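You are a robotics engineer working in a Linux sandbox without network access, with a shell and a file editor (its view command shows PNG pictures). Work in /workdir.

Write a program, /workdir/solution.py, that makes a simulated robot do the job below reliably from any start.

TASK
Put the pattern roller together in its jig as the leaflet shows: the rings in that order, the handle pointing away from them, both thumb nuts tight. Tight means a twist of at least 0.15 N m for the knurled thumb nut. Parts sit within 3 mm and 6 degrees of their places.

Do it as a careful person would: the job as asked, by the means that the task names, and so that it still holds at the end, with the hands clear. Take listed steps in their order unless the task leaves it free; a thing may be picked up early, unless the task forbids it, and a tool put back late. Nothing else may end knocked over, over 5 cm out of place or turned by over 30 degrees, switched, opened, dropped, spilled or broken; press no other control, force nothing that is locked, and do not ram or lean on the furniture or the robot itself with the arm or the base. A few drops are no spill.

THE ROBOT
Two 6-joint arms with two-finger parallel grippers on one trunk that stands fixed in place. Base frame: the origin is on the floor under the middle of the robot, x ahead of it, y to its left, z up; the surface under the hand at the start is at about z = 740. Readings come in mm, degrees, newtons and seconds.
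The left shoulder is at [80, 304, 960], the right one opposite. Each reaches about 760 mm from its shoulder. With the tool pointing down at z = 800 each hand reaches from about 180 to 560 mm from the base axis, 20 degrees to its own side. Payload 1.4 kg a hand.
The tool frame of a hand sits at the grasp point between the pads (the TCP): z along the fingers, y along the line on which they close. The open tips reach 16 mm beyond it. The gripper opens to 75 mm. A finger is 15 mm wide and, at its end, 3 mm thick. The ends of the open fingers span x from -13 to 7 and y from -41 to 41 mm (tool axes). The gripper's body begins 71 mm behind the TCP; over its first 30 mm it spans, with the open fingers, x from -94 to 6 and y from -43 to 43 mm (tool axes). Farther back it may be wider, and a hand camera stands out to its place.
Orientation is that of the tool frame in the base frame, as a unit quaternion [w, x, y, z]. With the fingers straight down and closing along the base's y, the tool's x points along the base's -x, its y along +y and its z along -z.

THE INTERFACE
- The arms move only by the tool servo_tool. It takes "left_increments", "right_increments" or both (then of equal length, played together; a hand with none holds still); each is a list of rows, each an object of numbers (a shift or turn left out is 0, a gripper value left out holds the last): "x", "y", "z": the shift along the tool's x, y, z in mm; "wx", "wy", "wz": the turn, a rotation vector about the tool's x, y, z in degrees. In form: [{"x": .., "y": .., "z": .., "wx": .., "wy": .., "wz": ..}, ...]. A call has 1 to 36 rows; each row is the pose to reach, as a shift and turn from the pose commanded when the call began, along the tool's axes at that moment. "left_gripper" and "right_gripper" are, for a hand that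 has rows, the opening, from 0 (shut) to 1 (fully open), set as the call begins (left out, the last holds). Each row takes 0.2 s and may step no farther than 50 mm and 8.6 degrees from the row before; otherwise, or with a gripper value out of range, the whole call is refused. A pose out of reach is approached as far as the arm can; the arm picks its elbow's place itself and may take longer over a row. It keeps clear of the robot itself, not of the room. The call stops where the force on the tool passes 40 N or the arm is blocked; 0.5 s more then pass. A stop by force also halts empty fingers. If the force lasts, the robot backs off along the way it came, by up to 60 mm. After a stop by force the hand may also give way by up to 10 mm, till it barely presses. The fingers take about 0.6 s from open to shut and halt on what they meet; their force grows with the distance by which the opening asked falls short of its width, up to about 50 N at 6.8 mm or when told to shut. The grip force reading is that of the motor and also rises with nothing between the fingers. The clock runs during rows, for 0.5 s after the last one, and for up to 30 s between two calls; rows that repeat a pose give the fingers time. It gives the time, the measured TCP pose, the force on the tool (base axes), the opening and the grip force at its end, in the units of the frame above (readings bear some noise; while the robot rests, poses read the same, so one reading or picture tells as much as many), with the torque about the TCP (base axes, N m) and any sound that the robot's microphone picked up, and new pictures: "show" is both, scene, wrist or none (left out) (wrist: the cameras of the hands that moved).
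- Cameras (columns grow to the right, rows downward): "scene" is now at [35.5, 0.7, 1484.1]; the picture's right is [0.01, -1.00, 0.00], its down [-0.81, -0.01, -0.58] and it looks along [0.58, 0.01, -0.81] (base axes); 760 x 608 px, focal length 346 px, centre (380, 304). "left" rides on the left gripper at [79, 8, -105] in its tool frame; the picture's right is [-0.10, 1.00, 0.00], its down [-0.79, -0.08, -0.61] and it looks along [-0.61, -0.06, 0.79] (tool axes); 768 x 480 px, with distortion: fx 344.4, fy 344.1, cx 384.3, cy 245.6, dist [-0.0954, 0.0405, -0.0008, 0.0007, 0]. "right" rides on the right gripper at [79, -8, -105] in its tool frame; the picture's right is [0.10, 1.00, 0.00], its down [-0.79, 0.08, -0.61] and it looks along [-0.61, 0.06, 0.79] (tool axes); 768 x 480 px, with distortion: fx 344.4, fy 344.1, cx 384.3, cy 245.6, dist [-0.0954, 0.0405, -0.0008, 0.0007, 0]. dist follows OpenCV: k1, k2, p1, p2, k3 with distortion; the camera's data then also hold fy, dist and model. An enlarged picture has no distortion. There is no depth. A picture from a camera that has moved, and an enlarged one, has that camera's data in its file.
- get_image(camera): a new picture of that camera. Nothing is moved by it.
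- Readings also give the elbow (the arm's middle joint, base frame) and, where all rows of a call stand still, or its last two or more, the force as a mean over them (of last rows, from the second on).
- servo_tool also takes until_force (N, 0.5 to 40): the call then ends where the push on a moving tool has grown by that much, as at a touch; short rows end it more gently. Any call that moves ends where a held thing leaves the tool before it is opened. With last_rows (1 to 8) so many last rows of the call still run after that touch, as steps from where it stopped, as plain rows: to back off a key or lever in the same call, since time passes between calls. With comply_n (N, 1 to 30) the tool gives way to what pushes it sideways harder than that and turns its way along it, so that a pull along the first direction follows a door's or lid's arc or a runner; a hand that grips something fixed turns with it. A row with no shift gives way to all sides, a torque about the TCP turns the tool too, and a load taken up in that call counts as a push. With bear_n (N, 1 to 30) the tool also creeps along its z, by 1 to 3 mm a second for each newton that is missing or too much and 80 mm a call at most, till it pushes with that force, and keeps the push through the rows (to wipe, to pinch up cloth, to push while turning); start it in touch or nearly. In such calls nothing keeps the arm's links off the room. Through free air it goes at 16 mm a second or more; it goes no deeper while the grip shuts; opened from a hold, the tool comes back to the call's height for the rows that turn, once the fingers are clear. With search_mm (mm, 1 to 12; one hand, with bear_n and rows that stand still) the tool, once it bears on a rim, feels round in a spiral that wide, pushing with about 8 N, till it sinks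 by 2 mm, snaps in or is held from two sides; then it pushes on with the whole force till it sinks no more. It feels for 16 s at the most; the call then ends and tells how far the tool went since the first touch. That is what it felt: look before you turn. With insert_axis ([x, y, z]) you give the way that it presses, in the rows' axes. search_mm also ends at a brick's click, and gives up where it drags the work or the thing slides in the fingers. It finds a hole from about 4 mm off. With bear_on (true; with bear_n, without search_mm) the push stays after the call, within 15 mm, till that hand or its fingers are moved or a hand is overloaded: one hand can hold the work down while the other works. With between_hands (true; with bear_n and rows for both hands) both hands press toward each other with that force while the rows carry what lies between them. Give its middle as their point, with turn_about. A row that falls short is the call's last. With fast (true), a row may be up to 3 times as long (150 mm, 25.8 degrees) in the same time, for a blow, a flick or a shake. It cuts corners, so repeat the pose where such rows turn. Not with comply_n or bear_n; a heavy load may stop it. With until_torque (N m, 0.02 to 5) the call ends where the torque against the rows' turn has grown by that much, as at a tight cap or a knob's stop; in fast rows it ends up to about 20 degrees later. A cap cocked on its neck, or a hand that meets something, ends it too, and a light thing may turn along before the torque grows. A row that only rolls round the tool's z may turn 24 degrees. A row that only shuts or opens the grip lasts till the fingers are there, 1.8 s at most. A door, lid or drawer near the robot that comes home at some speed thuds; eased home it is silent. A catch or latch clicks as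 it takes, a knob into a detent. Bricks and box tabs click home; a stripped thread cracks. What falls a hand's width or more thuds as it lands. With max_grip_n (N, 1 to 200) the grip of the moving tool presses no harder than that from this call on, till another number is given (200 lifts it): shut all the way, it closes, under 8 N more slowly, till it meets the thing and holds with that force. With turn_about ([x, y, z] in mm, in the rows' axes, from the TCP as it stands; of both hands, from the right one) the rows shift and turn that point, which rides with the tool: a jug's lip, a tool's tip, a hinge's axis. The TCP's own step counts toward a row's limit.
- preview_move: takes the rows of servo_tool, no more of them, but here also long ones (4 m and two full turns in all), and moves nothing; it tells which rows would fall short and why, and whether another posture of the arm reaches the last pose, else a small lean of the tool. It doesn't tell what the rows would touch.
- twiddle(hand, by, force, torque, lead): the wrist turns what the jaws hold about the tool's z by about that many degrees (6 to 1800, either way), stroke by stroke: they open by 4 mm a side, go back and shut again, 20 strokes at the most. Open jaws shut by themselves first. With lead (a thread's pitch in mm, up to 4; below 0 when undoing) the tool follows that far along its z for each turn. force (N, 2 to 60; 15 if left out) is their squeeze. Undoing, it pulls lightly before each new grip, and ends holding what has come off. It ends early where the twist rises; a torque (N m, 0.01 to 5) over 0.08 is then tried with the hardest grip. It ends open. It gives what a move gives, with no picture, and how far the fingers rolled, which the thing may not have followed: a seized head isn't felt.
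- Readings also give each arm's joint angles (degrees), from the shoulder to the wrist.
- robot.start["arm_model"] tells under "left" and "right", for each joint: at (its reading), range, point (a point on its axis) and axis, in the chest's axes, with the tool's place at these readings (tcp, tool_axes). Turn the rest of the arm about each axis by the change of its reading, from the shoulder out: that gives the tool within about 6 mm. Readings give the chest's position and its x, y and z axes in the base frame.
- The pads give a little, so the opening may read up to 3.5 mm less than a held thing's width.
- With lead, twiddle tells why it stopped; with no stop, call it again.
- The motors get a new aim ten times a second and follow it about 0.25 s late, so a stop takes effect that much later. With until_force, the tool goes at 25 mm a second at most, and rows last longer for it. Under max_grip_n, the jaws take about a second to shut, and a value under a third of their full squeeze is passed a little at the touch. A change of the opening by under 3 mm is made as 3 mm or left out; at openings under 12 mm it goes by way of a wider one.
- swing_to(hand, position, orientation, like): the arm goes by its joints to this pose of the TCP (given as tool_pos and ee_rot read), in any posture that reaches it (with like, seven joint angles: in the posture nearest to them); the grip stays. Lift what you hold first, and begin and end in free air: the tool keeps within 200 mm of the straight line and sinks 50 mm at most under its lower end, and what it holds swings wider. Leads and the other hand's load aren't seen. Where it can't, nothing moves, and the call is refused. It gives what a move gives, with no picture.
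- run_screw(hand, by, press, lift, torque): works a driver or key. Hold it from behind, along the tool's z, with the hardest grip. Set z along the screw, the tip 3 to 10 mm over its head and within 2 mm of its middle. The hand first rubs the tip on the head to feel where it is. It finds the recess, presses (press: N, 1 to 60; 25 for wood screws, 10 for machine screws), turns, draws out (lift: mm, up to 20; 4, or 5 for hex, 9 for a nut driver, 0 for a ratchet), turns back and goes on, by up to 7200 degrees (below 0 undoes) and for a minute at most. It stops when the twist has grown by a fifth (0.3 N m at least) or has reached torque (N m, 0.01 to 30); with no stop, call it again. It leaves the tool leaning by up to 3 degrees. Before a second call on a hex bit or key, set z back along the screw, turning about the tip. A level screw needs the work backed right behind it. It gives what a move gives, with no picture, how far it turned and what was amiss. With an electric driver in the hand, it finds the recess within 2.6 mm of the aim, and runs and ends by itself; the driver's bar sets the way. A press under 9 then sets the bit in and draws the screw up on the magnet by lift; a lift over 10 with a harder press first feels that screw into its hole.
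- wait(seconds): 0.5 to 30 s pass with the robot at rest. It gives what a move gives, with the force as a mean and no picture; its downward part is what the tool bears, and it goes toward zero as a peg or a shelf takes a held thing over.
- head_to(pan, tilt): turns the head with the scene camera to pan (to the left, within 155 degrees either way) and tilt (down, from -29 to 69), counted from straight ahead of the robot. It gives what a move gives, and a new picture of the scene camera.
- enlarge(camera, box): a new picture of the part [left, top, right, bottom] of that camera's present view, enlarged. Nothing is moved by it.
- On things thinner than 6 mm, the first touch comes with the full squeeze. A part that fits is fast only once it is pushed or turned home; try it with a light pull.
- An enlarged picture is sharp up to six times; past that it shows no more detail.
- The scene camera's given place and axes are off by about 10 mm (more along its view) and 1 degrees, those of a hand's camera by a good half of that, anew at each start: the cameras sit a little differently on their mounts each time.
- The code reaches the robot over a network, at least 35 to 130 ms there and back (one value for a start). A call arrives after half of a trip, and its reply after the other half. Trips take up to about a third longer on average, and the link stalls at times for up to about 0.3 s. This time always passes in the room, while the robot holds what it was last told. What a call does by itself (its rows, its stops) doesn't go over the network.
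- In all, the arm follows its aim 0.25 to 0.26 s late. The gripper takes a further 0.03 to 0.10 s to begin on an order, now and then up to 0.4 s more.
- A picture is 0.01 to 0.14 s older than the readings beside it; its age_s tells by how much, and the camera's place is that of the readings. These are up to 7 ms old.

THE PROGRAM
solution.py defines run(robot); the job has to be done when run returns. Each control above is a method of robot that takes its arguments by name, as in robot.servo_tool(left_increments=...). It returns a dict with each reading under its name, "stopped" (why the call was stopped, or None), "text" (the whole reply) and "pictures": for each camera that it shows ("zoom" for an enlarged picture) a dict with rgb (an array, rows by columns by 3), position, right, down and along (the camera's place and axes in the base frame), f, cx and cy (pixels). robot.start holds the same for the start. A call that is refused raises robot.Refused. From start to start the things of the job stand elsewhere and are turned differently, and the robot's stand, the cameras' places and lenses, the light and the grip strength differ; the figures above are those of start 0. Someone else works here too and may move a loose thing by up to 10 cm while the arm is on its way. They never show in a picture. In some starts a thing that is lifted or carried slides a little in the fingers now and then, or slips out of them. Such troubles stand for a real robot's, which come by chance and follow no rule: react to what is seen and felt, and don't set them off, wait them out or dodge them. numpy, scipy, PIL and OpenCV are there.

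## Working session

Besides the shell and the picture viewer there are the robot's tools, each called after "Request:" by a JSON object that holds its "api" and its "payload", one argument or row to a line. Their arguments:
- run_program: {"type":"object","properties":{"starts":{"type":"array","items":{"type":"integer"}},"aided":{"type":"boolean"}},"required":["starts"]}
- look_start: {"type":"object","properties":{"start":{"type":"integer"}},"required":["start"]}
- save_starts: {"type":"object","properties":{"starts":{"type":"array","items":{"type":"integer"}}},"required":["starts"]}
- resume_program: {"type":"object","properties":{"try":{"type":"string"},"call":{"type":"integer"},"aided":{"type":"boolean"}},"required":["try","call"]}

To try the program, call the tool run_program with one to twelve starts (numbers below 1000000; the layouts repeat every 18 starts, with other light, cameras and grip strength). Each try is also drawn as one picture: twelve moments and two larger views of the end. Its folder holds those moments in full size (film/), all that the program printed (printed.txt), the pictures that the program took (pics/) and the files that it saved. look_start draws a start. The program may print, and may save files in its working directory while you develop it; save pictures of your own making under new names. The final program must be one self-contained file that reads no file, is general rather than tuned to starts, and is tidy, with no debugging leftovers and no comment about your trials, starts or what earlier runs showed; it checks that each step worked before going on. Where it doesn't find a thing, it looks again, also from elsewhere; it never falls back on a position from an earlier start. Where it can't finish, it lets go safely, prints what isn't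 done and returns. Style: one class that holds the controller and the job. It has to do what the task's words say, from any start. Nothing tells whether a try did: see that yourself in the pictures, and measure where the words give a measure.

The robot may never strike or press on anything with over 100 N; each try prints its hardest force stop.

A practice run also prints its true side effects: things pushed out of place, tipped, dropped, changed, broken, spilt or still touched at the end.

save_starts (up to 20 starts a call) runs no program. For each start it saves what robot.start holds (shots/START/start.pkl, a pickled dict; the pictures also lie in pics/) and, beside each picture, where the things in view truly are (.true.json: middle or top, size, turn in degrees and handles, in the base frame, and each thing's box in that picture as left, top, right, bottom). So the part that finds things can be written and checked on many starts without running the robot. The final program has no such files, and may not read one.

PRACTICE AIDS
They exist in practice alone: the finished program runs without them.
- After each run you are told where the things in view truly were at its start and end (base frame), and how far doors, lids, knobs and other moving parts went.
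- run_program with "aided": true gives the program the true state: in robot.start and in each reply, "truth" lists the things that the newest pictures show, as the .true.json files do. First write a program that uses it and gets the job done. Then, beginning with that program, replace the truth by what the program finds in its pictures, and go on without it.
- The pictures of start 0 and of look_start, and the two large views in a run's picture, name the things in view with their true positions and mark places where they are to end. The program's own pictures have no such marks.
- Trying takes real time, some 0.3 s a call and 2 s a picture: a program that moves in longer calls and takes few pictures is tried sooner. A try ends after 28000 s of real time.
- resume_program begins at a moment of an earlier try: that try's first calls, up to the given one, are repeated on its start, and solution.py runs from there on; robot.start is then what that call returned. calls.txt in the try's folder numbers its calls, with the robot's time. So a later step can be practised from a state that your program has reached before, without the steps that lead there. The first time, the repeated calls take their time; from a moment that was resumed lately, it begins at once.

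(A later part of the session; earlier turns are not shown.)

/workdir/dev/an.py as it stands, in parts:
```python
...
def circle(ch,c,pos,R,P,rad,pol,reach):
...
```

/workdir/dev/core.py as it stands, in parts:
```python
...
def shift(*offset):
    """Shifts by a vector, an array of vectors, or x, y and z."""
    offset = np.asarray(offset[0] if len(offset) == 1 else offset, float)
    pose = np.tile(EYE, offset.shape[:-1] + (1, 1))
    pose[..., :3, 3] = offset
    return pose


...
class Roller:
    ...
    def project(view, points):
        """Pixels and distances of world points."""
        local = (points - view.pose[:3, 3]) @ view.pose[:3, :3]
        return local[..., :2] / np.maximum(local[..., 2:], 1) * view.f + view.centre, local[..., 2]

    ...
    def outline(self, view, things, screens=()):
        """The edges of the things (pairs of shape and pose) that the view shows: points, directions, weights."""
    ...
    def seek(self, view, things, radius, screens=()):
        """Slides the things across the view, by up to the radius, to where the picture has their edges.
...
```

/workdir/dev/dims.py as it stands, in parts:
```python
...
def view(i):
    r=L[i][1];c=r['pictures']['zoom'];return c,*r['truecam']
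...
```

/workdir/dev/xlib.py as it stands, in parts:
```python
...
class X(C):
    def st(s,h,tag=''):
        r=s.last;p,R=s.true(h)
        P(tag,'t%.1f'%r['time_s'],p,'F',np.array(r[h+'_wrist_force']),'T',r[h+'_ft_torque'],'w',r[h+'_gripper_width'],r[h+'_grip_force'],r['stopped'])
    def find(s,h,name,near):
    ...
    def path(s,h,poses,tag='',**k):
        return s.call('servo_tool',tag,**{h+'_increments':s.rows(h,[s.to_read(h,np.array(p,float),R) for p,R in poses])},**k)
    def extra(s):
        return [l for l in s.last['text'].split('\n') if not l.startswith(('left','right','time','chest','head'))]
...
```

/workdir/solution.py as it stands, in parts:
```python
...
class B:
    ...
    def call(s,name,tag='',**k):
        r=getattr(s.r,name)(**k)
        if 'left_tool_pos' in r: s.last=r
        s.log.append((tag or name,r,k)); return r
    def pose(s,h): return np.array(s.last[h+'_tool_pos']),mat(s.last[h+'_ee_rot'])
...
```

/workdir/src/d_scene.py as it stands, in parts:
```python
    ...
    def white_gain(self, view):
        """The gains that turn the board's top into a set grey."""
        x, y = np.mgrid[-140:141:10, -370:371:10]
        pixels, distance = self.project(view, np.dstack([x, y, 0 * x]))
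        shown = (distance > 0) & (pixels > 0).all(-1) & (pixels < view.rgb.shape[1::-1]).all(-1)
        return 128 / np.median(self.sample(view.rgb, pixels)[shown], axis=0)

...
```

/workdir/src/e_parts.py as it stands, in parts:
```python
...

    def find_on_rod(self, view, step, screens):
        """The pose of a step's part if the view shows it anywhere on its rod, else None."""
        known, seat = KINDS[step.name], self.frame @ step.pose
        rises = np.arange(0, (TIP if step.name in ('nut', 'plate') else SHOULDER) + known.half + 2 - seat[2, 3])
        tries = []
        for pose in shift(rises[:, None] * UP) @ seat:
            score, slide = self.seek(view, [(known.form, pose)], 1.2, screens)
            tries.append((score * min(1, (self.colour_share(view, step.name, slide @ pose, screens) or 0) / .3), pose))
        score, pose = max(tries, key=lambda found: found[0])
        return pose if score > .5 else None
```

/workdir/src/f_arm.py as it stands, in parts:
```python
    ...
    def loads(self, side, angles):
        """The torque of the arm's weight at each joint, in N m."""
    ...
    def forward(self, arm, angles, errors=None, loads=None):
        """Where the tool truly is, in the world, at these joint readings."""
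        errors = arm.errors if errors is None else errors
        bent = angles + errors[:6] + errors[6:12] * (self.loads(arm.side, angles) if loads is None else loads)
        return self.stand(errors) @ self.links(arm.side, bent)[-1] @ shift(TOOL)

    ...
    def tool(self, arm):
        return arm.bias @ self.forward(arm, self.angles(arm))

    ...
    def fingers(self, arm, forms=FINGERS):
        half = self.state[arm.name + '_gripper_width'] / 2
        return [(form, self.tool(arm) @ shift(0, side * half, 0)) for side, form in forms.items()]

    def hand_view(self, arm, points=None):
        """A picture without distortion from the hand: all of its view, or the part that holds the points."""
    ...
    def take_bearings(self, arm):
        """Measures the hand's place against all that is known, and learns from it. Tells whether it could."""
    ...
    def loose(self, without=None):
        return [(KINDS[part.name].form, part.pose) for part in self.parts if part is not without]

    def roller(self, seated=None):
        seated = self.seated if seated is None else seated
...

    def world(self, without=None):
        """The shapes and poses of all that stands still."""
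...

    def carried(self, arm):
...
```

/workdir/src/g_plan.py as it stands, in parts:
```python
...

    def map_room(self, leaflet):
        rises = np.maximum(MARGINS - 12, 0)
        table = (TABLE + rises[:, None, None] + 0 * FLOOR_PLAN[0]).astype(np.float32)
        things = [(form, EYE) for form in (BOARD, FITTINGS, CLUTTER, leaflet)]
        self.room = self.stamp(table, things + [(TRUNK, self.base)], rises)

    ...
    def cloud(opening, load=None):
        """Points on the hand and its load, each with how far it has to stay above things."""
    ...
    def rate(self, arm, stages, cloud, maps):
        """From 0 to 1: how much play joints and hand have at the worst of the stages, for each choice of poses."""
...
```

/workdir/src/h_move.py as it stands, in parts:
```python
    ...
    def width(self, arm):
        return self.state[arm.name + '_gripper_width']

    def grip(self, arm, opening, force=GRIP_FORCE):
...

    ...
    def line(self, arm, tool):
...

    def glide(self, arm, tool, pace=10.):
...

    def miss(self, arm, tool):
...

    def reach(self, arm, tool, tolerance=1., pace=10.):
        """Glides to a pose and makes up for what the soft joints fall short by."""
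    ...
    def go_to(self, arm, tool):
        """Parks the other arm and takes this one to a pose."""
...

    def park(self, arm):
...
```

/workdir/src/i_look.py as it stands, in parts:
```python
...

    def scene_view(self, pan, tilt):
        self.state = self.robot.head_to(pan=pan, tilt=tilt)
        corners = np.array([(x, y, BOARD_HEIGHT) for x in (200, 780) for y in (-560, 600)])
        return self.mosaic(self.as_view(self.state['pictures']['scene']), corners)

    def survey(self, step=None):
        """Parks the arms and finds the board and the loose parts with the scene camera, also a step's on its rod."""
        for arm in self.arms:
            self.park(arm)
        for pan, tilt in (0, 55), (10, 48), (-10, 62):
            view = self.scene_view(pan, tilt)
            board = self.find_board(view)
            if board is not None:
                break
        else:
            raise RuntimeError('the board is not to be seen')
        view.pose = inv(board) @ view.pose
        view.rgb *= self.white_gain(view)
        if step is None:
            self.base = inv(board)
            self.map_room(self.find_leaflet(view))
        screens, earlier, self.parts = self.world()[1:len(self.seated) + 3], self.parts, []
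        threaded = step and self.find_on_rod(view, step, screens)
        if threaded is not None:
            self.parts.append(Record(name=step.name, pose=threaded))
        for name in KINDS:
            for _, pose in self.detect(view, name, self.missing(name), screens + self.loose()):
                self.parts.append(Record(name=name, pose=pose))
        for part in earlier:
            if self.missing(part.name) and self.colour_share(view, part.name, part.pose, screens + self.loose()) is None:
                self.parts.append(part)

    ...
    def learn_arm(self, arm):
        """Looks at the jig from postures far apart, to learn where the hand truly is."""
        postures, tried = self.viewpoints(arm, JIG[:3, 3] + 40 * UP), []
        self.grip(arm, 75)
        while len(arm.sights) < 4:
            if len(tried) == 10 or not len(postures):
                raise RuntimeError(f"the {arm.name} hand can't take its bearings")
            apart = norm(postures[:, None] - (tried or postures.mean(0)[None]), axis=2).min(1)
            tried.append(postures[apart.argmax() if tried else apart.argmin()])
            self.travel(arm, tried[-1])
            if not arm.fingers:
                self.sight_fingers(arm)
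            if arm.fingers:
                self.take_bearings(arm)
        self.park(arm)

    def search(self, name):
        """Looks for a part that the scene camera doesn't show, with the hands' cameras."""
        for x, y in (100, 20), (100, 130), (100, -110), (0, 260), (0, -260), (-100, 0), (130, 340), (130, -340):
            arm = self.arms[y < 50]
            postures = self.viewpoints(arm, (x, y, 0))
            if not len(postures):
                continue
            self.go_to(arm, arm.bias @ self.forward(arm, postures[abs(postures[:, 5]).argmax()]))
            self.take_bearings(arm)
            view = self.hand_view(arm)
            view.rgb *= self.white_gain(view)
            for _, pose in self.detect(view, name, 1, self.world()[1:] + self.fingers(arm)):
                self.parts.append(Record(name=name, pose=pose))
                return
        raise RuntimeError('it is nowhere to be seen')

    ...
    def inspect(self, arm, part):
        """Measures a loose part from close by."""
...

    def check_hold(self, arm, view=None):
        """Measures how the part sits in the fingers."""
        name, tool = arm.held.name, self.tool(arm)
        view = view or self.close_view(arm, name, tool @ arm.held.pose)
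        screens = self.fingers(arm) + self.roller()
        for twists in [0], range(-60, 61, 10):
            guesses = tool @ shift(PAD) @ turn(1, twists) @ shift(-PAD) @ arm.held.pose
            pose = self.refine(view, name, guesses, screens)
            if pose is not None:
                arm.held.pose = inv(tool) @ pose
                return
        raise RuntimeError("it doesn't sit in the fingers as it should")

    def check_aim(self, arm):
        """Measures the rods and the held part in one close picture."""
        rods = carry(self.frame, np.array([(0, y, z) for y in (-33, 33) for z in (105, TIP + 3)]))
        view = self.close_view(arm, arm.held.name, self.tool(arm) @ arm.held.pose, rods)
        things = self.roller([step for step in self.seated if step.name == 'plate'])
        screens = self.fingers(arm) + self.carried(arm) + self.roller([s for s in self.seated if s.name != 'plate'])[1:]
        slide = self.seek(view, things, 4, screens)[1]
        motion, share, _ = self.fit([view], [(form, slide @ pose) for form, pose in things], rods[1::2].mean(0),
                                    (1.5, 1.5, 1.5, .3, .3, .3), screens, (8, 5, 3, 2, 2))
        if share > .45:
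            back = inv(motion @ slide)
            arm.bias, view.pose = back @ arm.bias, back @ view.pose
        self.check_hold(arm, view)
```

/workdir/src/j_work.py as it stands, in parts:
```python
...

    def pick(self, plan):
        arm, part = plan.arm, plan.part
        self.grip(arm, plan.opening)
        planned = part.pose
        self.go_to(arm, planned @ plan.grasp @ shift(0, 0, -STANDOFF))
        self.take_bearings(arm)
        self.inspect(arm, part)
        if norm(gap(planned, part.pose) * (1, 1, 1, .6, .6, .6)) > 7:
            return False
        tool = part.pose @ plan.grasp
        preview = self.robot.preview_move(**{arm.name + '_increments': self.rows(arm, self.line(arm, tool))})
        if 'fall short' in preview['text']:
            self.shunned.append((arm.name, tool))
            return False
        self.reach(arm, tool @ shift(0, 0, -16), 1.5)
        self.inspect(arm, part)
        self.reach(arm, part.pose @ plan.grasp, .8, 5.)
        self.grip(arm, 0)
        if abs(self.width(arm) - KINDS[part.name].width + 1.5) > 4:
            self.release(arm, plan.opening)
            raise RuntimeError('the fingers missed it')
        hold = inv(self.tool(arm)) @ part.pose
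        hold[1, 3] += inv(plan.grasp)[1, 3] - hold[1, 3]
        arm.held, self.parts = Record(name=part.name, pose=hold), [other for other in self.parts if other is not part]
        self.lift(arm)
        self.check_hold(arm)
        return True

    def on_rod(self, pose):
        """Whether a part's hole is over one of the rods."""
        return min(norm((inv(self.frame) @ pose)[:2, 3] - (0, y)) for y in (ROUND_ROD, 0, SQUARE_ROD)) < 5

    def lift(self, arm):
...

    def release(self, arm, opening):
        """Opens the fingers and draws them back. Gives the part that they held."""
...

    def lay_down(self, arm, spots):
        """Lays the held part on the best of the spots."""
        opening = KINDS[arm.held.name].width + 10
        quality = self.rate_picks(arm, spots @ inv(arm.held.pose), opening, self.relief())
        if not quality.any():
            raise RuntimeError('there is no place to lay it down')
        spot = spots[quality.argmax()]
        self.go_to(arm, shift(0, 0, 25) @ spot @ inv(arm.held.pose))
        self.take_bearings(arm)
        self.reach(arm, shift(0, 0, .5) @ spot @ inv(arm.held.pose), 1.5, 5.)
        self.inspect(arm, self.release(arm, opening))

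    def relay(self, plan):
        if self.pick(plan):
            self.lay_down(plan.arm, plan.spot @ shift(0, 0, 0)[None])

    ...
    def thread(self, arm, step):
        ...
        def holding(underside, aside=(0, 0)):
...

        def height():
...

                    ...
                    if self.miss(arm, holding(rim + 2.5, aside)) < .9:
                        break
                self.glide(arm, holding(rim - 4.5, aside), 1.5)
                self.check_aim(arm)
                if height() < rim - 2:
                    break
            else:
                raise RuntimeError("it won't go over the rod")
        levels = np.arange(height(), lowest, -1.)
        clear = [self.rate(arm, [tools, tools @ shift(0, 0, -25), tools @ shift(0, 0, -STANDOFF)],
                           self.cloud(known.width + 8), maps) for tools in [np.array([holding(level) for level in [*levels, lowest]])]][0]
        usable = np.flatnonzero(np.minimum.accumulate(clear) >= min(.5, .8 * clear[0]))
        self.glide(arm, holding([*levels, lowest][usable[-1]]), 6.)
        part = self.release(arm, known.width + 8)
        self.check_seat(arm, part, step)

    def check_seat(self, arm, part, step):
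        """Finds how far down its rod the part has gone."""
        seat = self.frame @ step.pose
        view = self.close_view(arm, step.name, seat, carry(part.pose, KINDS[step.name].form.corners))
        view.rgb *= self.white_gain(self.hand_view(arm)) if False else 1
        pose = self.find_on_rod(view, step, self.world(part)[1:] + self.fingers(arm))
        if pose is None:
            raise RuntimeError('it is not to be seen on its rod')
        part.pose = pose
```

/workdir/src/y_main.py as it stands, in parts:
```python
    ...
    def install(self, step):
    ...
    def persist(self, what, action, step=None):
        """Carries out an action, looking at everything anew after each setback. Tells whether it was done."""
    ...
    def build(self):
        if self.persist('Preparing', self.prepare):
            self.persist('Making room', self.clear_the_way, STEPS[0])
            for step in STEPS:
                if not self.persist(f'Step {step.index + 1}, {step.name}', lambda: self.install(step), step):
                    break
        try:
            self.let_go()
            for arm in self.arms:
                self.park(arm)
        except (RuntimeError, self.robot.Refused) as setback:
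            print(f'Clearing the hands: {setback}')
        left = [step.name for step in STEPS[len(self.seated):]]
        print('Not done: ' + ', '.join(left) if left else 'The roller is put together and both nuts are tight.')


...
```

```bash
cd /workdir; python - <<'E'
p='src/e_parts.py'; s=open(p).read()
a=s.index("        tries = []\n        for pose in shift(rises")
s=s[:a]+'''        score, rise = max((self.seek(view, [(known.form, shift(rise * UP) @ seat)], 1.2, screens)[0], rise) for rise in rises)
        return shift(rise * UP) @ seat if score > .5 else None
'''
open(p,'w').write(s)
p='src/g_plan.py'; s=open(p).read()
s=s.replace("def map_room(self, leaflet):","def map_room(self, *more):").replace("(BOARD, FITTINGS, CLUTTER, leaflet)","(BOARD, FITTINGS, CLUTTER, *more)")
open(p,'w').write(s)
p='src/i_look.py'; s=open(p).read()
s=s.replace("screens, earlier, self.parts = self.world()[1:len(self.seated) + 3], self.parts, []","screens, earlier, self.parts = [(FITTINGS, EYE), *self.roller()], self.parts, []")
open(p,'w').write(s)
p='src/j_work.py'; s=open(p).read()
s=s.replace("        view.rgb *= self.white_gain(self.hand_view(arm)) if False else 1\n","")
a=s.index("    def pick("); b=s.index("    def on_rod")
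s=s[:a]+'''    def pick(self, plan):
        """Takes up a part as planned. Tells whether it did; if not, the plan no longer fits."""
        arm, part, planned = plan.arm, plan.part, plan.part.pose
        self.grip(arm, plan.opening)
        self.go_to(arm, planned @ plan.grasp @ shift(0, 0, -STANDOFF))
        self.take_bearings(arm)
        rows = self.rows(arm, self.line(arm, planned @ plan.grasp))
        if 'fall short' in self.robot.preview_move(**{arm.name + '_increments': rows})['text']:
            self.shunned.append((arm.name, planned @ plan.grasp))
            return False
        for back, tolerance, pace in (16, 1.5, 10), (0, .8, 5):
            self.inspect(arm, part)
            if norm(gap(planned, part.pose) * (1, 1, 1, .6, .6, .6)) > 7:
                return False
            self.reach(arm, part.pose @ plan.grasp @ shift(0, 0, -back), tolerance, pace)
        self.grip(arm, 0)
        if abs(self.width(arm) - KINDS[part.name].width + 1.5) > 4:
            self.release(arm, plan.opening)
            raise RuntimeError('the fingers missed it')
        arm.held = Record(name=part.name, pose=inv(plan.grasp))
        self.parts = [other for other in self.parts if other is not part]
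        self.lift(arm)
        self.check_hold(arm)
        return True

'''+s[b:]
s=s.replace("plan.spot @ shift(0, 0, 0)[None]","plan.spot[None]")
a=s.index("        levels = np.arange(height()"); b=s.index("        part = self.release(arm, known.width + 8)")
s=s[:a]+'''        tools = np.array([holding(level) for level in np.linspace(max(height(), lowest), lowest, 40)])
        clear = self.rate(arm, [tools @ shift(0, 0, -back) for back in (0, 25, STANDOFF)], self.cloud(known.width + 8), maps)
        self.glide(arm, tools[np.minimum.accumulate(clear) >= min(.5, .8 * clear[0])][-1], 6.)
'''+s[b:]
open(p,'w').write(s)
E
cat > src/k_nuts.py <<'E'

    # ---------------------------------------------------------------- the thumb nuts

    def screw(self, part, step):
        pass
E
cat > src/z_debug.py <<'E'


# ================= development only =================
import pickle, time, traceback, base64, zlib
np.set_printoptions(precision=1, suppress=True, linewidth=220)
OUT = open('out.txt', 'w')
T0 = time.time()
DBG = Record(view=None, n=0, fits=[], truth=None, seeks=[])
def LOG(*a):
    print(*a, file=OUT, flush=True)
def desc(T):
    return '%s h%.0f l%.0f r%.0f' % (T[:3, 3], np.degrees(np.arctan2(-T[0, 1], T[1, 1])), np.degrees(np.arcsin(-T[2, 0].clip(-1, 1))), np.degrees(np.arcsin(T[2, 1].clip(-1, 1))))
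def pdesc(T):
    return '%s ax%s yaw%.1f' % (T[:3, 3], np.degrees(np.arcsin(T[:2, 2].clip(-1, 1))) * np.sign(T[2, 2]), np.degrees(np.arctan2(T[1, 0], T[0, 0])))
def snap(self, tag, things, screens=()):
    v = DBG.view; DBG.n += 1
    im = np.clip(v.rgb, 0, 255).astype(np.uint8).copy()
    try:
        for u in self.project(v, self.outline(v, things, screens)[0])[0]: cv2.circle(im, tuple((u * 16).astype(int)), 14, (0, 255, 0), -1, cv2.LINE_AA, 4)
    except Exception: pass
    cv2.putText(im, '%d %s' % (DBG.n, tag), (5, 25), 0, .8, (255, 255, 255), 2)
    cv2.imwrite('d%03d.jpg' % DBG.n, im[..., ::-1], [1, 80])
    return '#%d' % DBG.n
def true_of(name, near):
    T = DBG.truth
    if not T: return ''
    T = T['things'] if isinstance(T, dict) else T
    for t in T:
        if 'board' in t['name']: DBG.board = np.array([*t['centre'][:2], 752])
    c = [t for t in T if name.split()[0] in t['name']]
    if not c or not hasattr(DBG, 'board'): return ''
    t = min(c, key=lambda t: norm(t['centre'] - DBG.board - near))
    return 'TRUE %s tilt %s yaw %s' % (t['centre'] - DBG.board, t.get('tilt'), t.get('yaw'))
def wrap(name, after=None, before=None):
    inner = getattr(Roller, name)
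    def outer(self, *a, **k):
        if before: before(self, *a, **k)
        mark = len(DBG.fits)
        try:
            r = inner(self, *a, **k)
        except RuntimeError as e:
            LOG('%6.1f !! %s: %s' % (self.state['time_s'], name, e), np.array(DBG.fits[mark:][-4:]) * 100)
            if name in ('inspect', 'check_hold'): LOG('    ', snap(self, 'FAILED ' + name, self.loose() + self.carried(a[0]), self.fingers(a[0])))
            raise
        if after:
            m = after(self, r, *a, **k)
            if m: LOG('%6.1f %s:' % (self.state['time_s'], name), m, (np.array(DBG.fits[mark:][-3:]) * 100).round().astype(int) if DBG.fits[mark:] else '')
        return r
    setattr(Roller, name, outer)
def keep(self, r, *a, **k): DBG.view = r
wrap('hand_view', keep); wrap('scene_view', keep)
wrap('fit', lambda self, r, *a, **k: DBG.fits.append(r[1]))
wrap('seek', lambda self, r, *a, **k: DBG.seeks.append(r[0]))
wrap('survey', lambda self, r, *a: snap(self, 'survey', self.world()) + ' ' + '; '.join('%s %s' % (p.name, p.pose[:3, 3].round()) for p in self.parts))
def bearings_before(self, arm): DBG.tool = self.tool(arm)
wrap('take_bearings', lambda self, r, arm: '%s %s off %s bias %s' % (arm.name, r, gap(DBG.tool, self.tool(arm)), gap(inv(arm.bias) @ self.tool(arm), self.tool(arm))) + ('' if r else snap(self, 'bearings', self.world())), bearings_before)
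wrap('sight_fingers', lambda self, r, arm: str(arm.errors[18:]))
def inspect_before(self, arm, part): DBG.pose = part.pose
wrap('inspect', lambda self, r, arm, part: '%s %s moved %s %s %s' % (part.name, pdesc(part.pose), gap(DBG.pose, part.pose), snap(self, 'inspect', [(KINDS[part.name].form, part.pose)], self.fingers(arm)), true_of(part.name, part.pose[:3, 3])), inspect_before)
def hold_before(self, arm, view=None): DBG.hold = arm.held.pose
wrap('check_hold', lambda self, r, arm, view=None: None if view else 'slid %s w %.1f %s' % (gap(DBG.hold, arm.held.pose), self.width(arm), snap(self, 'hold', self.carried(arm), self.fingers(arm))), hold_before)
wrap('check_aim', lambda self, r, arm: '%s corr %s slid %s F %s %s %s' % (pdesc(inv(self.frame) @ self.tool(arm) @ arm.held.pose), gap(DBG.tool, self.tool(arm))[:3], gap(DBG.hold, arm.held.pose), np.array(self.state[arm.name + '_wrist_force']).round(), snap(self, 'aim', self.roller() + self.carried(arm), self.fingers(arm)), true_of(arm.held.name, (self.tool(arm) @ arm.held.pose)[:3, 3])), bearings_before)
def rod_before(self, *a): DBG.seeks.clear()
wrap('find_on_rod', lambda self, r, view, step, screens: '%s score %.2f at seat %.2f median %.2f %s %s' % (None if r is None else (r[2, 3] - step.pose[2, 3]), max(DBG.seeks), DBG.seeks[0], np.median(DBG.seeks), snap(self, 'rod', [(KINDS[step.name].form, self.frame @ step.pose if r is None else r)], screens), true_of(step.name, (self.frame @ step.pose)[:3, 3])), rod_before)
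wrap('pick', lambda self, r, plan: str(r), lambda self, plan: LOG('       plan %s %s q%.2f open %s %s %s' % (plan.part.name, plan.arm.name, plan.quality, plan.opening, desc(plan.part.pose @ plan.grasp), '' if plan.spot is None else 'to ' + pdesc(plan.spot))))
wrap('release', None, lambda self, arm, opening: LOG('       release at', desc(self.tool(arm)), pdesc(self.tool(arm) @ arm.held.pose) if arm.held else ''))
def follow_before(self, arm, path, pace, **k):
    if np.ndim(pace): LOG('       travel %s to %s pace %s' % (arm.name, desc(arm.bias @ self.forward(arm, path[-1])), np.percentile(pace, (0, 25, 50)).round()))
wrap('follow', None, follow_before)
wrap('reach', lambda self, r, arm, tool, *a: 'miss %s' % gap(self.tool(arm), tool) if self.miss(arm, tool) > (a[0] if a else 1) + .3 else None)
wrap('servo', lambda self, r, arm, *a, **k: ' '.join(x for x in self.state if 'reach' in x))
wrap('thread'); wrap('fetch'); wrap('lay_down'); wrap('screw')
def checkpoint(self, step):
    LOG('===== step', step.index, step.name, 'time %.1f real %.0f' % (self.state['time_s'], time.time() - T0))
    arms = [{k: v for k, v in vars(a).items() if k != 'lens'} | {'lens': Record(f=a.lens.f, centre=a.lens.centre)} for a in self.arms]
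    pickle.dump(dict(base=self.base, parts=self.parts, seated=len(self.seated), arms=arms, leaflet=DBG.leaflet, time=self.state['time_s']), open('state%02d.pkl' % step.index, 'wb'))
wrap('install', None, checkpoint)
def keep_leaflet(self, r, *a): DBG.leaflet = r
wrap('find_leaflet', keep_leaflet)
class Spy:
    def __init__(self, robot): self.robot = robot
    def __getattr__(self, name):
        f = getattr(self.robot, name)
        if name in ('start', 'Refused'): return f
        def call(**k):
            r = f(**k)
            if r.get('truth'): DBG.truth = r['truth']
            return r
        return call
RESUME = None
def resume(robot):
    s = pickle.loads(zlib.decompress(base64.b64decode(RESUME)))
    self = Roller.__new__(Roller)
    self.robot, self.state, self.dice, self.frame, self.shunned = robot, robot.start, np.random.default_rng(0), JIG, []
    self.base, self.parts, self.seated, self.arms = s['base'], s['parts'], STEPS[:s['seated']], [Record(**a) for a in s['arms']]
    DBG.leaflet = s['leaflet']; self.map_room(s['leaflet'])
    if 'left_tool_pos' not in self.state: self.state = robot.wait(seconds=.5)
    return self
def run(robot):
    try:
        if RESUME:
            self = resume(Spy(robot))
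            for step in STEPS[len(self.seated):]:
                if not self.persist(f'Step {step.index + 1}, {step.name}', lambda: self.install(step), step): break
            for arm in self.arms: self.park(arm)
        else:
            Roller(Spy(robot)).build()
    except Exception:
        LOG(traceback.format_exc()); raise
    LOG('real %.0f' % (time.time() - T0))
E
cat > build.sh <<'E'
#!/bin/bash
# build.sh [debug|final] ; build.sh resume TRY STEP [extra.py]
cd /workdir
cat src/[a-y]_*.py > solution.py
[ "$1" = final ] && exit
cat src/z_debug.py >> solution.py
if [ "$1" = resume ]; then python - "$2" "$3" <<'P'
import sys,pickle,base64,zlib
raw=open('/workdir/runs/%s/state%02d.pkl'%(sys.argv[1],int(sys.argv[2])),'rb').read(); t=pickle.loads(raw)['time']
open('/workdir/solution.py','a').write('RESUME = %r\n'%base64.b64encode(zlib.compress(raw)))
c=[l.split() for l in open('/workdir/runs/%s/calls.txt'%sys.argv[1])]
print('time',t,[x for x in c if x[3]=='servo_tool' and float(x[1])<=t+.11][-2:])
P
[ -n "$4" ] && cat "$4" >> solution.py
fi
python -m py_compile solution.py
E
chmod +x build.sh; ./build.sh; python -m pyflakes solution.py 2>&1 | head
```

```text
python3.13: No module named pyflakes
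```

Request:
{"api": "run_program", "payload": {
  "starts": [5],
  "aided": true
}}

```text
start 5: the program ran to its end; ended at 835 s after 751 calls; force stops 0; side effects: pb frame tipped; pb frame was pushed out of place; picture: runs/013_start5/film.png
truly, at the start (base frame, mm): white bush middle [307.0, 98.0, 756.0], turned -147.0 degrees; teal pattern ring middle [520.0, 287.0, 760.0], turned -128.0 degrees; yellow pattern ring middle [463.0, 127.0, 760.0], turned 38.0 degrees; pink pattern ring middle [477.0, 198.0, 760.0], turned 76.0 degrees; pink pattern ring middle [241.0, 139.0, 760.0], turned -16.0 degrees; teal pattern ring middle [282.0, 356.0, 760.0], turned -131.0 degrees; yellow pattern ring middle [277.0, 226.0, 760.0], turned -40.0 degrees; white bush middle [362.0, 28.0, 756.0], turned 169.0 degrees; black sleeve middle [264.0, -154.0, 774.0], turned -9.0 degrees; black sleeve middle [450.0, -327.0, 774.0], turned 103.0 degrees; wooden handle middle [410.0, -181.0, 764.0], turned -93.0 degrees; side plate middle [350.0, -180.0, 761.0], turned -87.0 degrees; knurled thumb nut middle [476.0, -11.0, 759.0], turned -126.0 degrees; knurled thumb nut middle [481.0, -69.0, 759.0], turned -68.0 degrees; roller frame middle [420.0, 40.0, 823.0], turned -90.0 degrees; roller project board middle [385.0, 20.0, 753.0], turned -90.0 degrees
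truly, at the end (base frame, mm): white bush middle [437.0, 65.0, 771.0], turned 103.0 degrees; teal pattern ring middle [399.0, 65.0, 768.0], turned 130.0 degrees; yellow pattern ring middle [463.0, 127.0, 760.0], turned 38.0 degrees; pink pattern ring middle [477.0, 198.0, 760.0], turned 76.0 degrees; pink pattern ring middle [241.0, 139.0, 760.0], turned -16.0 degrees; teal pattern ring middle [282.0, 356.0, 760.0], turned -131.0 degrees; yellow pattern ring middle [277.0, 226.0, 760.0], turned -40.0 degrees; white bush middle [362.0, 28.0, 756.0], turned 169.0 degrees; black sleeve middle [384.0, -51.0, 760.0], turned -104.0 degrees; black sleeve middle [458.0, 16.0, 767.0], turned 92.0 degrees; wooden handle middle [410.0, -181.0, 764.0], turned -93.0 degrees; side plate middle [350.0, -180.0, 761.0], turned -87.0 degrees; knurled thumb nut middle [476.0, -11.0, 759.0], turned -126.0 degrees; knurled thumb nut middle [481.0, -69.0, 759.0], turned -69.0 degrees; teal t-shirt middle [579.0, -496.0, 772.0], its own corners (two of the hem, then the upper outer ends) [[491.0, -504.0, 742.0], [564.0, -491.0, 741.0], [624.0, -594.0, 741.0], [520.0, -420.0, 741.0]], the middle of its top edge [666.0, -519.0, 742.0], 21% lying open
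Step 1, bush: it won't go over the rod
Step 2, sleeve: it won't go over the rod
Step 2, sleeve: it is not to be seen on its rod
Step 3, teal ring: it is not to be seen on its rod
Step 3, teal ring: it is not where it was
Step 3, teal ring: it is not where it was
Step 3, teal ring: it is not where it was
Step 3, teal ring: it is not where it was
Step 3, teal ring: it is not where it was
Step 3, teal ring: it is not where it was
Not done: teal ring, yellow ring, pink ring, handle, pink ring, teal ring, yellow ring, bush, sleeve, plate, nut, nut
```

```bash
cd /workdir/runs/013_start5; wc -l out.txt; head -90 out.txt | cut -c1-230
```

```text
356 out.txt
       travel left to [-249.5  450.3  266.2] h0 l-0 r-0 pace [36. 36. 36.]
       travel right to [-249.5 -450.3  266.2] h-0 l-0 r0 pace [36. 36. 36.]
   5.3 survey: #1 teal ring [135. 267.   8.]; teal ring [-103.  336.    8.]; pink ring [ 92. 178.   8.]; pink ring [-144.  119.    8.]; yellow ring [ 78. 107.   8.]; yellow ring [-108.  206.    8.]; sleeve [  65. -348.   22.]; sle
       travel left to [-95.5  96.9 220. ] h-43 l10 r-0 pace [36. 36. 36.]
  14.0 sight_fingers: [-6.5 -0.2  8.5  0.4 -0.1  0.4] [93]
  14.0 take_bearings: left True off [ 11.6  15.6 -12.9   5.9   1.2  -0.2] bias [ 0.  0. -0.  0.  0.  0.] [88]
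       travel left to [-11.7  84.  187.2] h77 l-17 r4 pace [36. 36. 36.]
  19.9 take_bearings: left True off [ 1.3 -2.3  1.6 -0.2 -0.1 -0.1] bias [ 0.3 -0.2 -0.1 -0.  -0.  -0.1] [89]
       travel left to [-131.3  326.3  201.7] h-42 l25 r-2 pace [31. 36. 36.]
  27.0 take_bearings: left True off [-3.4 -3.1 -2.3 -0.1  0.1  0.3] bias [ 0.  -0.1 -0.1 -0.  -0.   0.1] [92]
       travel left to [-142.6  -80.4  184.4] h-8 l30 r6 pace [36. 36. 36.]
  31.2 take_bearings: left True off [-0.7 -0.2 -0.2  0.2 -0.2 -0.2] bias [-0.2 -0.2  0.   0.  -0.1 -0.1] [95]
       travel left to [-152.6  420.7  270.8] h-2 l-5 r0 pace [36. 36. 36.]
       travel right to [ -61.7 -160.3  196.9] h31 l17 r0 pace [36. 36. 36.]
  40.4 sight_fingers: [-4.1 -3.7 -5.2  0.   0.3  0.7] [84]
  40.4 take_bearings: right True off [ 7.4 12.1 -5.3  2.3 -3.8  1.2] bias [-0.  0. -0.  0. -0.  0.] [92]
       travel right to [-108.7 -316.4  189.3] h76 l30 r-5 pace [36. 36. 36.]
  44.1 take_bearings: right True off [ 2.1 -2.2  1.   0.   0.6 -0.1] bias [ 0.2 -0.1  0.2  0.   0.1 -0.1] [83]
       travel right to [-149.8   18.2  199.5] h-11 l28 r4 pace [23. 36. 36.]
  48.6 take_bearings: right True off [-0.7  0.2 -1.5 -0.3 -0.4  0.1] bias [-0.   0.2 -0.  -0.  -0.   0. ] [93]
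       travel right to [  44.9 -125.1  194.4] h80 l16 r-3 pace [20. 36. 36.]
  52.9 take_bearings: right True off [ 1.6 -0.1  0.5  0.   0.  -0.2] bias [ 1.  -0.   0.1 -0.   0.  -0.2] [95]
       travel right to [-157.9 -479.2  267.8] h-0 l4 r-1 pace [36. 36. 36.]
===== step 0 bush time 56.9 real 57
       plan bush left q0.87 open 37 [-79.9  76.4  18.7] h40 l20 r-0 
       travel left to [-94.6  64.6  70.2] h40 l20 r0 pace [23. 36. 36.]
  73.5 take_bearings: left True off [ 2.5 -0.1 -2.6  0.2  0.2  0.3] bias [ 0.9  0.5 -0.1  0.   0.   0.1] [93]
  73.5 inspect: bush [-78.1  77.9   4. ] ax[0. 0.] yaw-0.3 moved [-0.1 -0.1 -0.  -0.   0.  -0.3] #2 TRUE [-78.  78.   4.] tilt 0 yaw -147.0 [97]
  75.6 inspect: bush [-77.  79.   4.] ax[-0. -0.] yaw-1.1 moved [ 1.1  1.1  0.   0.  -0.  -0.8] #3 TRUE [-78.  78.   4.] tilt 0 yaw -147.0 [96]
  82.7 check_hold: slid [ 0.3 -0.1 -1.1  0.4 -0.1  0.7] w 20.9 #4 [97]
  82.7 pick: True [97 96 97]
       travel left to [ 35.3  46.9 171.7] h-99 l20 r0 pace [36. 36. 36.]
  90.1 take_bearings: left True off [-1.8 -1.6  0.   0.   0.2 -0.2] bias [-0.5 -0.5  0.1  0.   0.1 -0.1] [92]
  90.1 check_aim: [ -2.4  23.5 159.2] ax[0. 0.] yaw-139.8 corr [0.1 0.3 0.4] slid [-0.   0.   0.1 -0.2  0.  -0.4] F [-1. -0. -0.] #5 TRUE [ 33.  43. 159.] tilt 0 yaw 75.0 [77 90]
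  92.0 check_aim: [  0.5  25.8 148.8] ax[0.2 0. ] yaw-139.5 corr [0.2 0.4 0.1] slid [ 0.1 -0.  -0.1  0.   0.  -0.3] F [-2.  1. -0.] #6 TRUE [ 35.  45. 148.] tilt 0 yaw 75.0 [81 91]
  95.3 check_aim: [  0.6  26.4 147.6] ax[-0.1  0. ] yaw-139.8 corr [ 0.8  1.7 -0.6] slid [ 0.  -0.  -0.  -0.1 -0.1 -0.2] F [ 1.  0. -1.] #7 TRUE [ 35.  45. 147.] tilt 0 yaw 75.0 [80 90]
  99.6 reach: miss [ 0.1 -0.  -0.9 -0.1 -0.2  0. ] 
  99.6 check_aim: [ -0.3  25.9 150.4] ax[0.1 0. ] yaw-141.0 corr [-0.1  0.9  1. ] slid [-0.   0.   0.   0.3  0.   0.8] F [-1.  0.  0.] #8 TRUE [ 34.  44. 149.] tilt 0 yaw 74.0 [81 91]
 101.8 check_aim: [ -0.9  26.4 139.6] ax[-0.3  0. ] yaw-140.6 corr [ 0.8  0.8 -0.3] slid [ 0.   0.  -0.   0.   0.1  0.5] F [ 2. -0.  0.] #9 TRUE [ 34.  44. 139.] tilt 0 yaw 75.0 [76 84]
 106.5 check_aim: [ -0.1  24.5 126. ] ax[0.2 0. ] yaw-140.9 corr [ 0.  -0.7  0.2] slid [-0.  -0.   0.1  0.3  0.   0.7] F [ 4. -1.  2.] #10 TRUE [ 34.  43. 125.] tilt 0 yaw 76.0 [80 98]
 108.5 check_aim: [ -0.1  24.4 125.8] ax[-0.  -0.2] yaw-140.3 corr [-0.1 -0.1  1.5] slid [ 0.  -0.  -0.   0.   0.   0.1] F [-3.  2.  8.] #11 TRUE [ 35.  43. 125.] tilt 1 yaw 77.0 [80 98]
 109.8 check_aim: [ -0.1  24.1 125.7] ax[-0.2  0.4] yaw-140.1 corr [ 0.  -0.8 -0.6] slid [ 0.   0.  -0.   0.   0.   0.3] F [ 3. -2.  8.] #12 TRUE [ 35.  43. 125.] tilt 0 yaw 77.0 [75 98]
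 114.2 check_aim: [ -0.2  24.  125.6] ax[-0.2  0.2] yaw-140.5 corr [-0.7 -0.7 -0.6] slid [-0.  -0.   0.1  0.3 -0.   0.6] F [-4.  1.  0.] #13 TRUE [ 35.  43. 125.] tilt 0 yaw 77.0 [82 98]
 118.5 check_aim: [ -0.2  25.2 126. ] ax[0.2 0.2] yaw-140.1 corr [-0.2 -0.1  0.1] slid [ 0.   0.  -0.1 -0.   0.1 -0.2] F [ 4. -2.  2.] #14 TRUE [ 34.  44. 125.] tilt 1 yaw 77.0 [80 98]
 120.5 check_aim: [ -0.3  24.6 125.5] ax[-0.1 -0. ] yaw-138.7 corr [0.2 0.3 0.7] slid [-0.   0.   0.  -0.3 -0.  -0.7] F [ 3. -1. 10.] #15 TRUE [ 35.  44. 125.] tilt 1 yaw 78.0 [84 97]
 123.7 check_aim: [  0.1  26.3 126.6] ax[-0.2  0.1] yaw-141.2 corr [0.5 0.9 0.2] slid [ 0.1  0.  -0.1  0.4  0.1  0.9] F [ 2. -2.  4.] #16 TRUE [ 34.  44. 125.] tilt 1 yaw 77.0 [67 98]
 125.9 check_aim: [ -0.1  25.5 126.2] ax[-0.1  0.2] yaw-140.4 corr [ 0.3  0.3 -0.3] slid [-0.   0.  -0.   0.2  0.   0.5] F [ 6. -2.  6.] #17 TRUE [ 35.  44. 125.] tilt 1 yaw 78.0 [84 99]
 129.2 check_aim: [ -0.2  25.4 126.1] ax[-0.1 -0.1] yaw-140.3 corr [ 0.5  0.3 -0.2] slid [-0.  -0.   0.   0.1 -0.   0.4] F [ 4. -1.  3.] #18 TRUE [ 34.  44. 125.] tilt 1 yaw 78.0 [83 98]
 131.2 check_aim: [ -0.3  25.1 126. ] ax[-0.7 -0.1] yaw-138.2 corr [ 0.1 -0.3  1.4] slid [-0.  -0.  -0.  -0.5  0.3 -1.4] F [ 0. -0. 12.] #19 TRUE [ 34.  44. 125.] tilt 1 yaw 79.0 [80 97]
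 135.4 check_aim: [ -0.1  25.4 126.2] ax[ 0.1 -0.1] yaw-139.3 corr [-0.4  0.5 -0.2] slid [-0.1 -0.   0.1 -0.3  0.1 -0.9] F [ 1. -1. 10.] #20 TRUE [ 35.  43. 125.] tilt 1 yaw 77.0 [67 97]
 139.8 reach: miss [-0.1 -1.2  0.  -0.1 -0.  -0.1] 
 139.8 check_aim: [  0.2  25.8 126.6] ax[ 0.1 -0.3] yaw-140.2 corr [-0.7 -0.4  0.2] slid [ 0.  -0.  -0.   0.1  0.1  0.2] F [ 4. -1.  8.] #21 TRUE [ 35.  43. 125.] tilt 1 yaw 76.0 [86 98]
 142.0 check_aim: [  0.2  25.3 126.3] ax[-0.2 -0.2] yaw-140.3 corr [-0.4  0.3 -0.2] slid [ 0.1  0.  -0.1 -0.   0.   0.4] F [-3.  3.  9.] #22 TRUE [ 35.  43. 125.] tilt 1 yaw 76.0 [77 98]
 144.0 check_aim: [  0.   24.5 125.9] ax[-0.4 -1. ] yaw-140.0 corr [ 0.3 -0.3  1.4] slid [-0.1 -0.   0.   0.3  1.2  0.6] F [-0.  1. 18.] #23 TRUE [ 35.  43. 125.] tilt 2 yaw 77.0 [85 98]
 148.3 check_aim: [  0.3  25.5 126.2] ax[-0.6 -2. ] yaw-141.4 corr [-0.2  0.1 -0.3] slid [ 0.   0.  -0.3  0.3  2.3  1.4] F [-6.  2. 11.] #24 TRUE [ 35.  43. 125.] tilt 3 yaw 76.0 [83 98]
 152.7 reach: miss [-0.   0.9  0.5  0.1 -0.1  0.1] 
 152.7 check_aim: [  0.2  25.1 125.9] ax[-0.2 -2.2] yaw-138.6 corr [ 0.2  0.2 -0.3] slid [-0.  -0.  -0.2 -0.7  2.5 -1.2] F [-3.  2. 14.] #25 TRUE [ 36.  43. 125.] tilt 3 yaw 77.0 [81 98]
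 155.9 check_aim: [  0.4  25.7 126.1] ax[-0.1 -1.1] yaw-140.4 corr [ 0.5  0.4 -0.5] slid [-0.1 -0.   0.1  0.   1.1  0.3] F [ 2. -0. 10.] #26 TRUE [ 35.  43. 125.] tilt 2 yaw 75.0 [75 96]
 157.9 check_aim: [  0.2  25.3 125.8] ax[-0.5 -1.9] yaw-141.5 corr [ 0.1 -0.2  1.4] slid [-0.   0.  -0.4  1.2  2.5  1. ] F [-0.  1. 19.] #27 TRUE [ 35.  43. 125.] tilt 3 yaw 74.0 [80 98]
 162.4 reach: miss [-0.5 -0.9  0.4 -0.5  0.2 -0.3] 
 162.4 check_aim: [  0.3  26.1 122.9] ax[-1.3 -6.3] yaw-141.4 corr [-0.2  0.4 -4. ] slid [ 0.   0.  -1.  -0.2  5.9  1.1] F [-1.  1. -1.] #28 TRUE [ 35.  43. 122.] tilt 8 yaw 73.0 [73 94]
 166.7 check_aim: [  0.1  24.7 126.2] ax[-0.  -0.1] yaw-140.4 corr [ 0.3  0.8 -0.1] slid [ 0.1  0.  -0.1  0.3  0.1  0.4] F [3. 1. 2.] #29 TRUE [ 35.  41. 126.] tilt 1 yaw 74.0 [72 93]
 168.7 check_aim: [  0.1  25.  125.5] ax[0.1 0.2] yaw-140.6 corr [-0.1 -0.7  1.7] slid [ 0.   0.  -0.1  1.   0.2  0.7] F [ 3.  3. 12.] #30 TRUE [ 36.  43. 125.] tilt 1 yaw 74.0 [81 90]
 173.4 reach: miss [-1.3  0.   0.4 -0.1  0.1  0. ] 
 173.4 check_aim: [  0.1  25.  125.5] ax[ 0.4 -0.4] yaw-140.2 corr [ 0.3 -0.2 -0.6] slid [ 0.1  0.  -0.1  0.5  0.1  0.2] F [-2.  4.  5.] #31 TRUE [ 35.  43. 125.] tilt 2 yaw 74.0 [74 92]
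 177.7 check_aim: [ -0.3  25.1 125.6] ax[0.3 0.4] yaw-140.2 corr [ 2.  -0.1 -0.6] slid [-0.  -0.   0.   0.1  0.   0.2] F [3. 1. 3.] #32 TRUE [ 33.  43. 125.] tilt 1 yaw 75.0 [77 92]
 180.9 check_aim: [ -0.5  25.4 125.8] ax[0.5 0.1] yaw-140.5 corr [ 1.4  0.4 -0.4] slid [ 0.   0.  -0.   0.3  0.   0.4] F [2. 1. 3.] #33 TRUE [ 31.  43. 125.] tilt 2 yaw 75.0 [61 93]
 182.9 check_aim: [ -0.3  25.1 125.4] ax[-1. -0.] yaw-140.0 corr [-2.   0.2  1.1] slid [ 0.  -0.  -0.1  0.3 -0.  -0.4] F [3. 3. 9.] #34 TRUE [ 34.  43. 125.] tilt 2 yaw 75.0 [71 95]
 187.4 reach: miss [ 0.6 -0.4  0.6 -0.3 -0.1 -0. ] 
 187.4 check_aim: [ -0.4  25.  125.5] ax[ 0.1 -0.3] yaw-140.0 corr [-1.4 -0.4 -0.3] slid [-0.   0.   0.   0.1  0.   0.1] F [-3.  2.  2.] #35 TRUE [ 35.  43. 125.] tilt 2 yaw 75.0 [68 95]
 191.7 reach: miss [-0.3  1.4 -0.3 -0.1  0.   0. ] 
 191.7 check_aim: [ -0.1  24.5 125.4] ax[-0.7  0.1] yaw-139.1 corr [-2.2  0.8 -1.4] slid [-0.  -0.  -0.  -0.4 -0.  -0.6] F [-1.  2.  0.] #36 TRUE [ 37.  41. 126.] tilt 1 yaw 75.0 [70 92]
 196.0 check_aim: [  0.9  25.1 126.2] ax[0.  0.3] yaw-138.6 corr [-0.1  0.2 -0.3] slid [ 0.   0.  -0.1 -0.7  0.  -1. ] F [-0.  0. -2.] #37 TRUE [ 37.  41. 126.] tilt 2 yaw 74.0 [72 89]
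 198.0 check_aim: [  1.2  25.3 124.6] ax[0.1 0.4] yaw-137.9 corr [-0.1 -0.2  1. ] slid [-0.  -0.   0.1 -0.7 -0.1 -0.9] F [-4.  5.  6.] #38 TRUE [ 38.  42. 125.] tilt 2 yaw 73.0 [68 95]
 202.2 check_aim: [  0.9  25.1 125.6] ax[ 0.6 -0.7] yaw-140.5 corr [ 1.7 -0.9 -0.7] slid [ 0.1 -0.  -0.1 -0.3  0.  -0.4] F [ 3. -0.  1.] #39 TRUE [ 36.  43. 125.] tilt 2 yaw 70.0 [79 92]
 203.5 check_aim: [ -0.3  25.7 126.9] ax[-0.   0.1] yaw-139.0 corr [ 0.8 -0.1  0.6] slid [ 0.  -0.  -0.  -0.4  0.  -0.7] F [ 3. -1. -0.] #40 TRUE [ 34.  43. 126.] tilt 2 yaw 71.0 [71 93]
 205.7 check_aim: [ -0.5  24.9 126.4] ax[-0.4  1. ] yaw-138.7 corr [-0.3  0.   2. ] slid [-0.   0.   0.1 -0.3  0.  -0.3] F [2. 1. 8.] #41 TRUE [ 35.  43. 125.] tilt 1 yaw 70.0 [77 90]
 210.0 reach: miss [ 0.1 -0.7  0.4 -0.1 -0.1 -0.1] 
 210.0 check_aim: [ -0.2  25.2 125.6] ax[-0.2 -0.3] yaw-139.9 corr [-1.2  0.3 -0.5] slid [ 0.1  0.  -0.1 -0.1  0.  -0.1] F [-1.  3.  7.] #42 TRUE [ 36.  43. 125.] tilt 2 yaw 69.0 [66 96]
 214.2 check_aim: [ -0.3  25.1 125.4] ax[-0.5 -0.4] yaw-140.5 corr [-1.1  0.6 -0.6] slid [-0.  -0.   0.   0.1  0.1  0.1] F [-0.  4.  8.] #43 TRUE [ 37.  43. 125.] tilt 2 yaw 69.0 [75 92]
 217.4 check_aim: [ -0.3  24.8 125.5] ax[-0.3  0.6] yaw-139.7 corr [-1.3  0.9 -0.8] slid [-0.  -0.   0.1 -0.2 -0.  -0.1] F [0. 4. 7.] #44 TRUE [ 38.  41. 126.] tilt 2 yaw 69.0 [75 93]
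 219.4 check_aim: [ -0.2  25.  125.5] ax[-0.2  0.3] yaw-139.4 corr [-0.9  0.7  1.1] slid [ 0.1 -0.  -0.1 -0.   0.1 -0.1] F [-4.  8. 12.] #45 TRUE [ 39.  41. 126.] tilt 2 yaw 69.0 [77 92]
 223.7 check_aim: [ -0.3  24.6 125.4] ax[-0.4 -0.3] yaw-139.3 corr [ 0.4  0.7 -1.4] slid [ 0.1  0.  -0.1 -0.6  0.4 -0.6] F [-0.  5.  9.] #46 TRUE [ 39.  40. 126.] tilt 3 yaw 67.0 [76 94]
 228.0 reach: miss [ 0.2  1.  -0.4  0.1 -0.1  0.2] 
 228.0 check_aim: [ -0.5  23.9 125.6] ax[ 0.3 -0.1] yaw-140.4 corr [ 0.8  0.8 -1.4] slid [ 0.1 -0.  -0.2 -0.   0.3  0.1] F [-4.  3.  3.] #47 TRUE [ 37.  38. 127.] tilt 3 yaw 65.0 [80 93]
 232.2 reach: miss [-0.4  0.9  0.2 -0.   0.   0.1] 
 232.2 check_aim: [  0.2  24.1 125.2] ax[ 0.5 -0. ] yaw-139.1 corr [ 0.8  0.9 -1.1] slid [ 0.1  0.  -0.  -0.6  0.1 -0.8] F [1. 1. 3.] #48 TRUE [ 37.  37. 128.] tilt 3 yaw 65.0 [75 95]
 234.5 check_aim: [  0.7  26.3 125.8] ax[ 0.8 -0.4] yaw-139.4 corr [ 2.1 -1.   3.8] slid [ 0.2 -0.  -0.2 -0.4 -0.  -0.8] F [-0.  3.  9.] #49 TRUE [ 36.  41. 126.] tilt 3 yaw 63.0 [81 94]
 238.8 check_aim: [  0.7  26.1 126.2] ax[ 0.2 -0.2] yaw-140.2 corr [-0.2  0.6 -0.3] slid [-0.   0.   0.   0.1  0.   0.1] F [-3.  5.  4.] #50 TRUE [ 36.  40. 126.] tilt 2 yaw 62.0 [79 95]
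 240.8 check_aim: [  1.   27.  125.9] ax[ 0.4 -0.1] yaw-139.9 corr [ 1.  -0.8  2. ] slid [-0.  -0.  -0.   0.2 -0.   0.1] F [ 0.  8. 18.] #51 TRUE [ 36.  43. 125.] tilt 2 yaw 62.0 [77 93]
```

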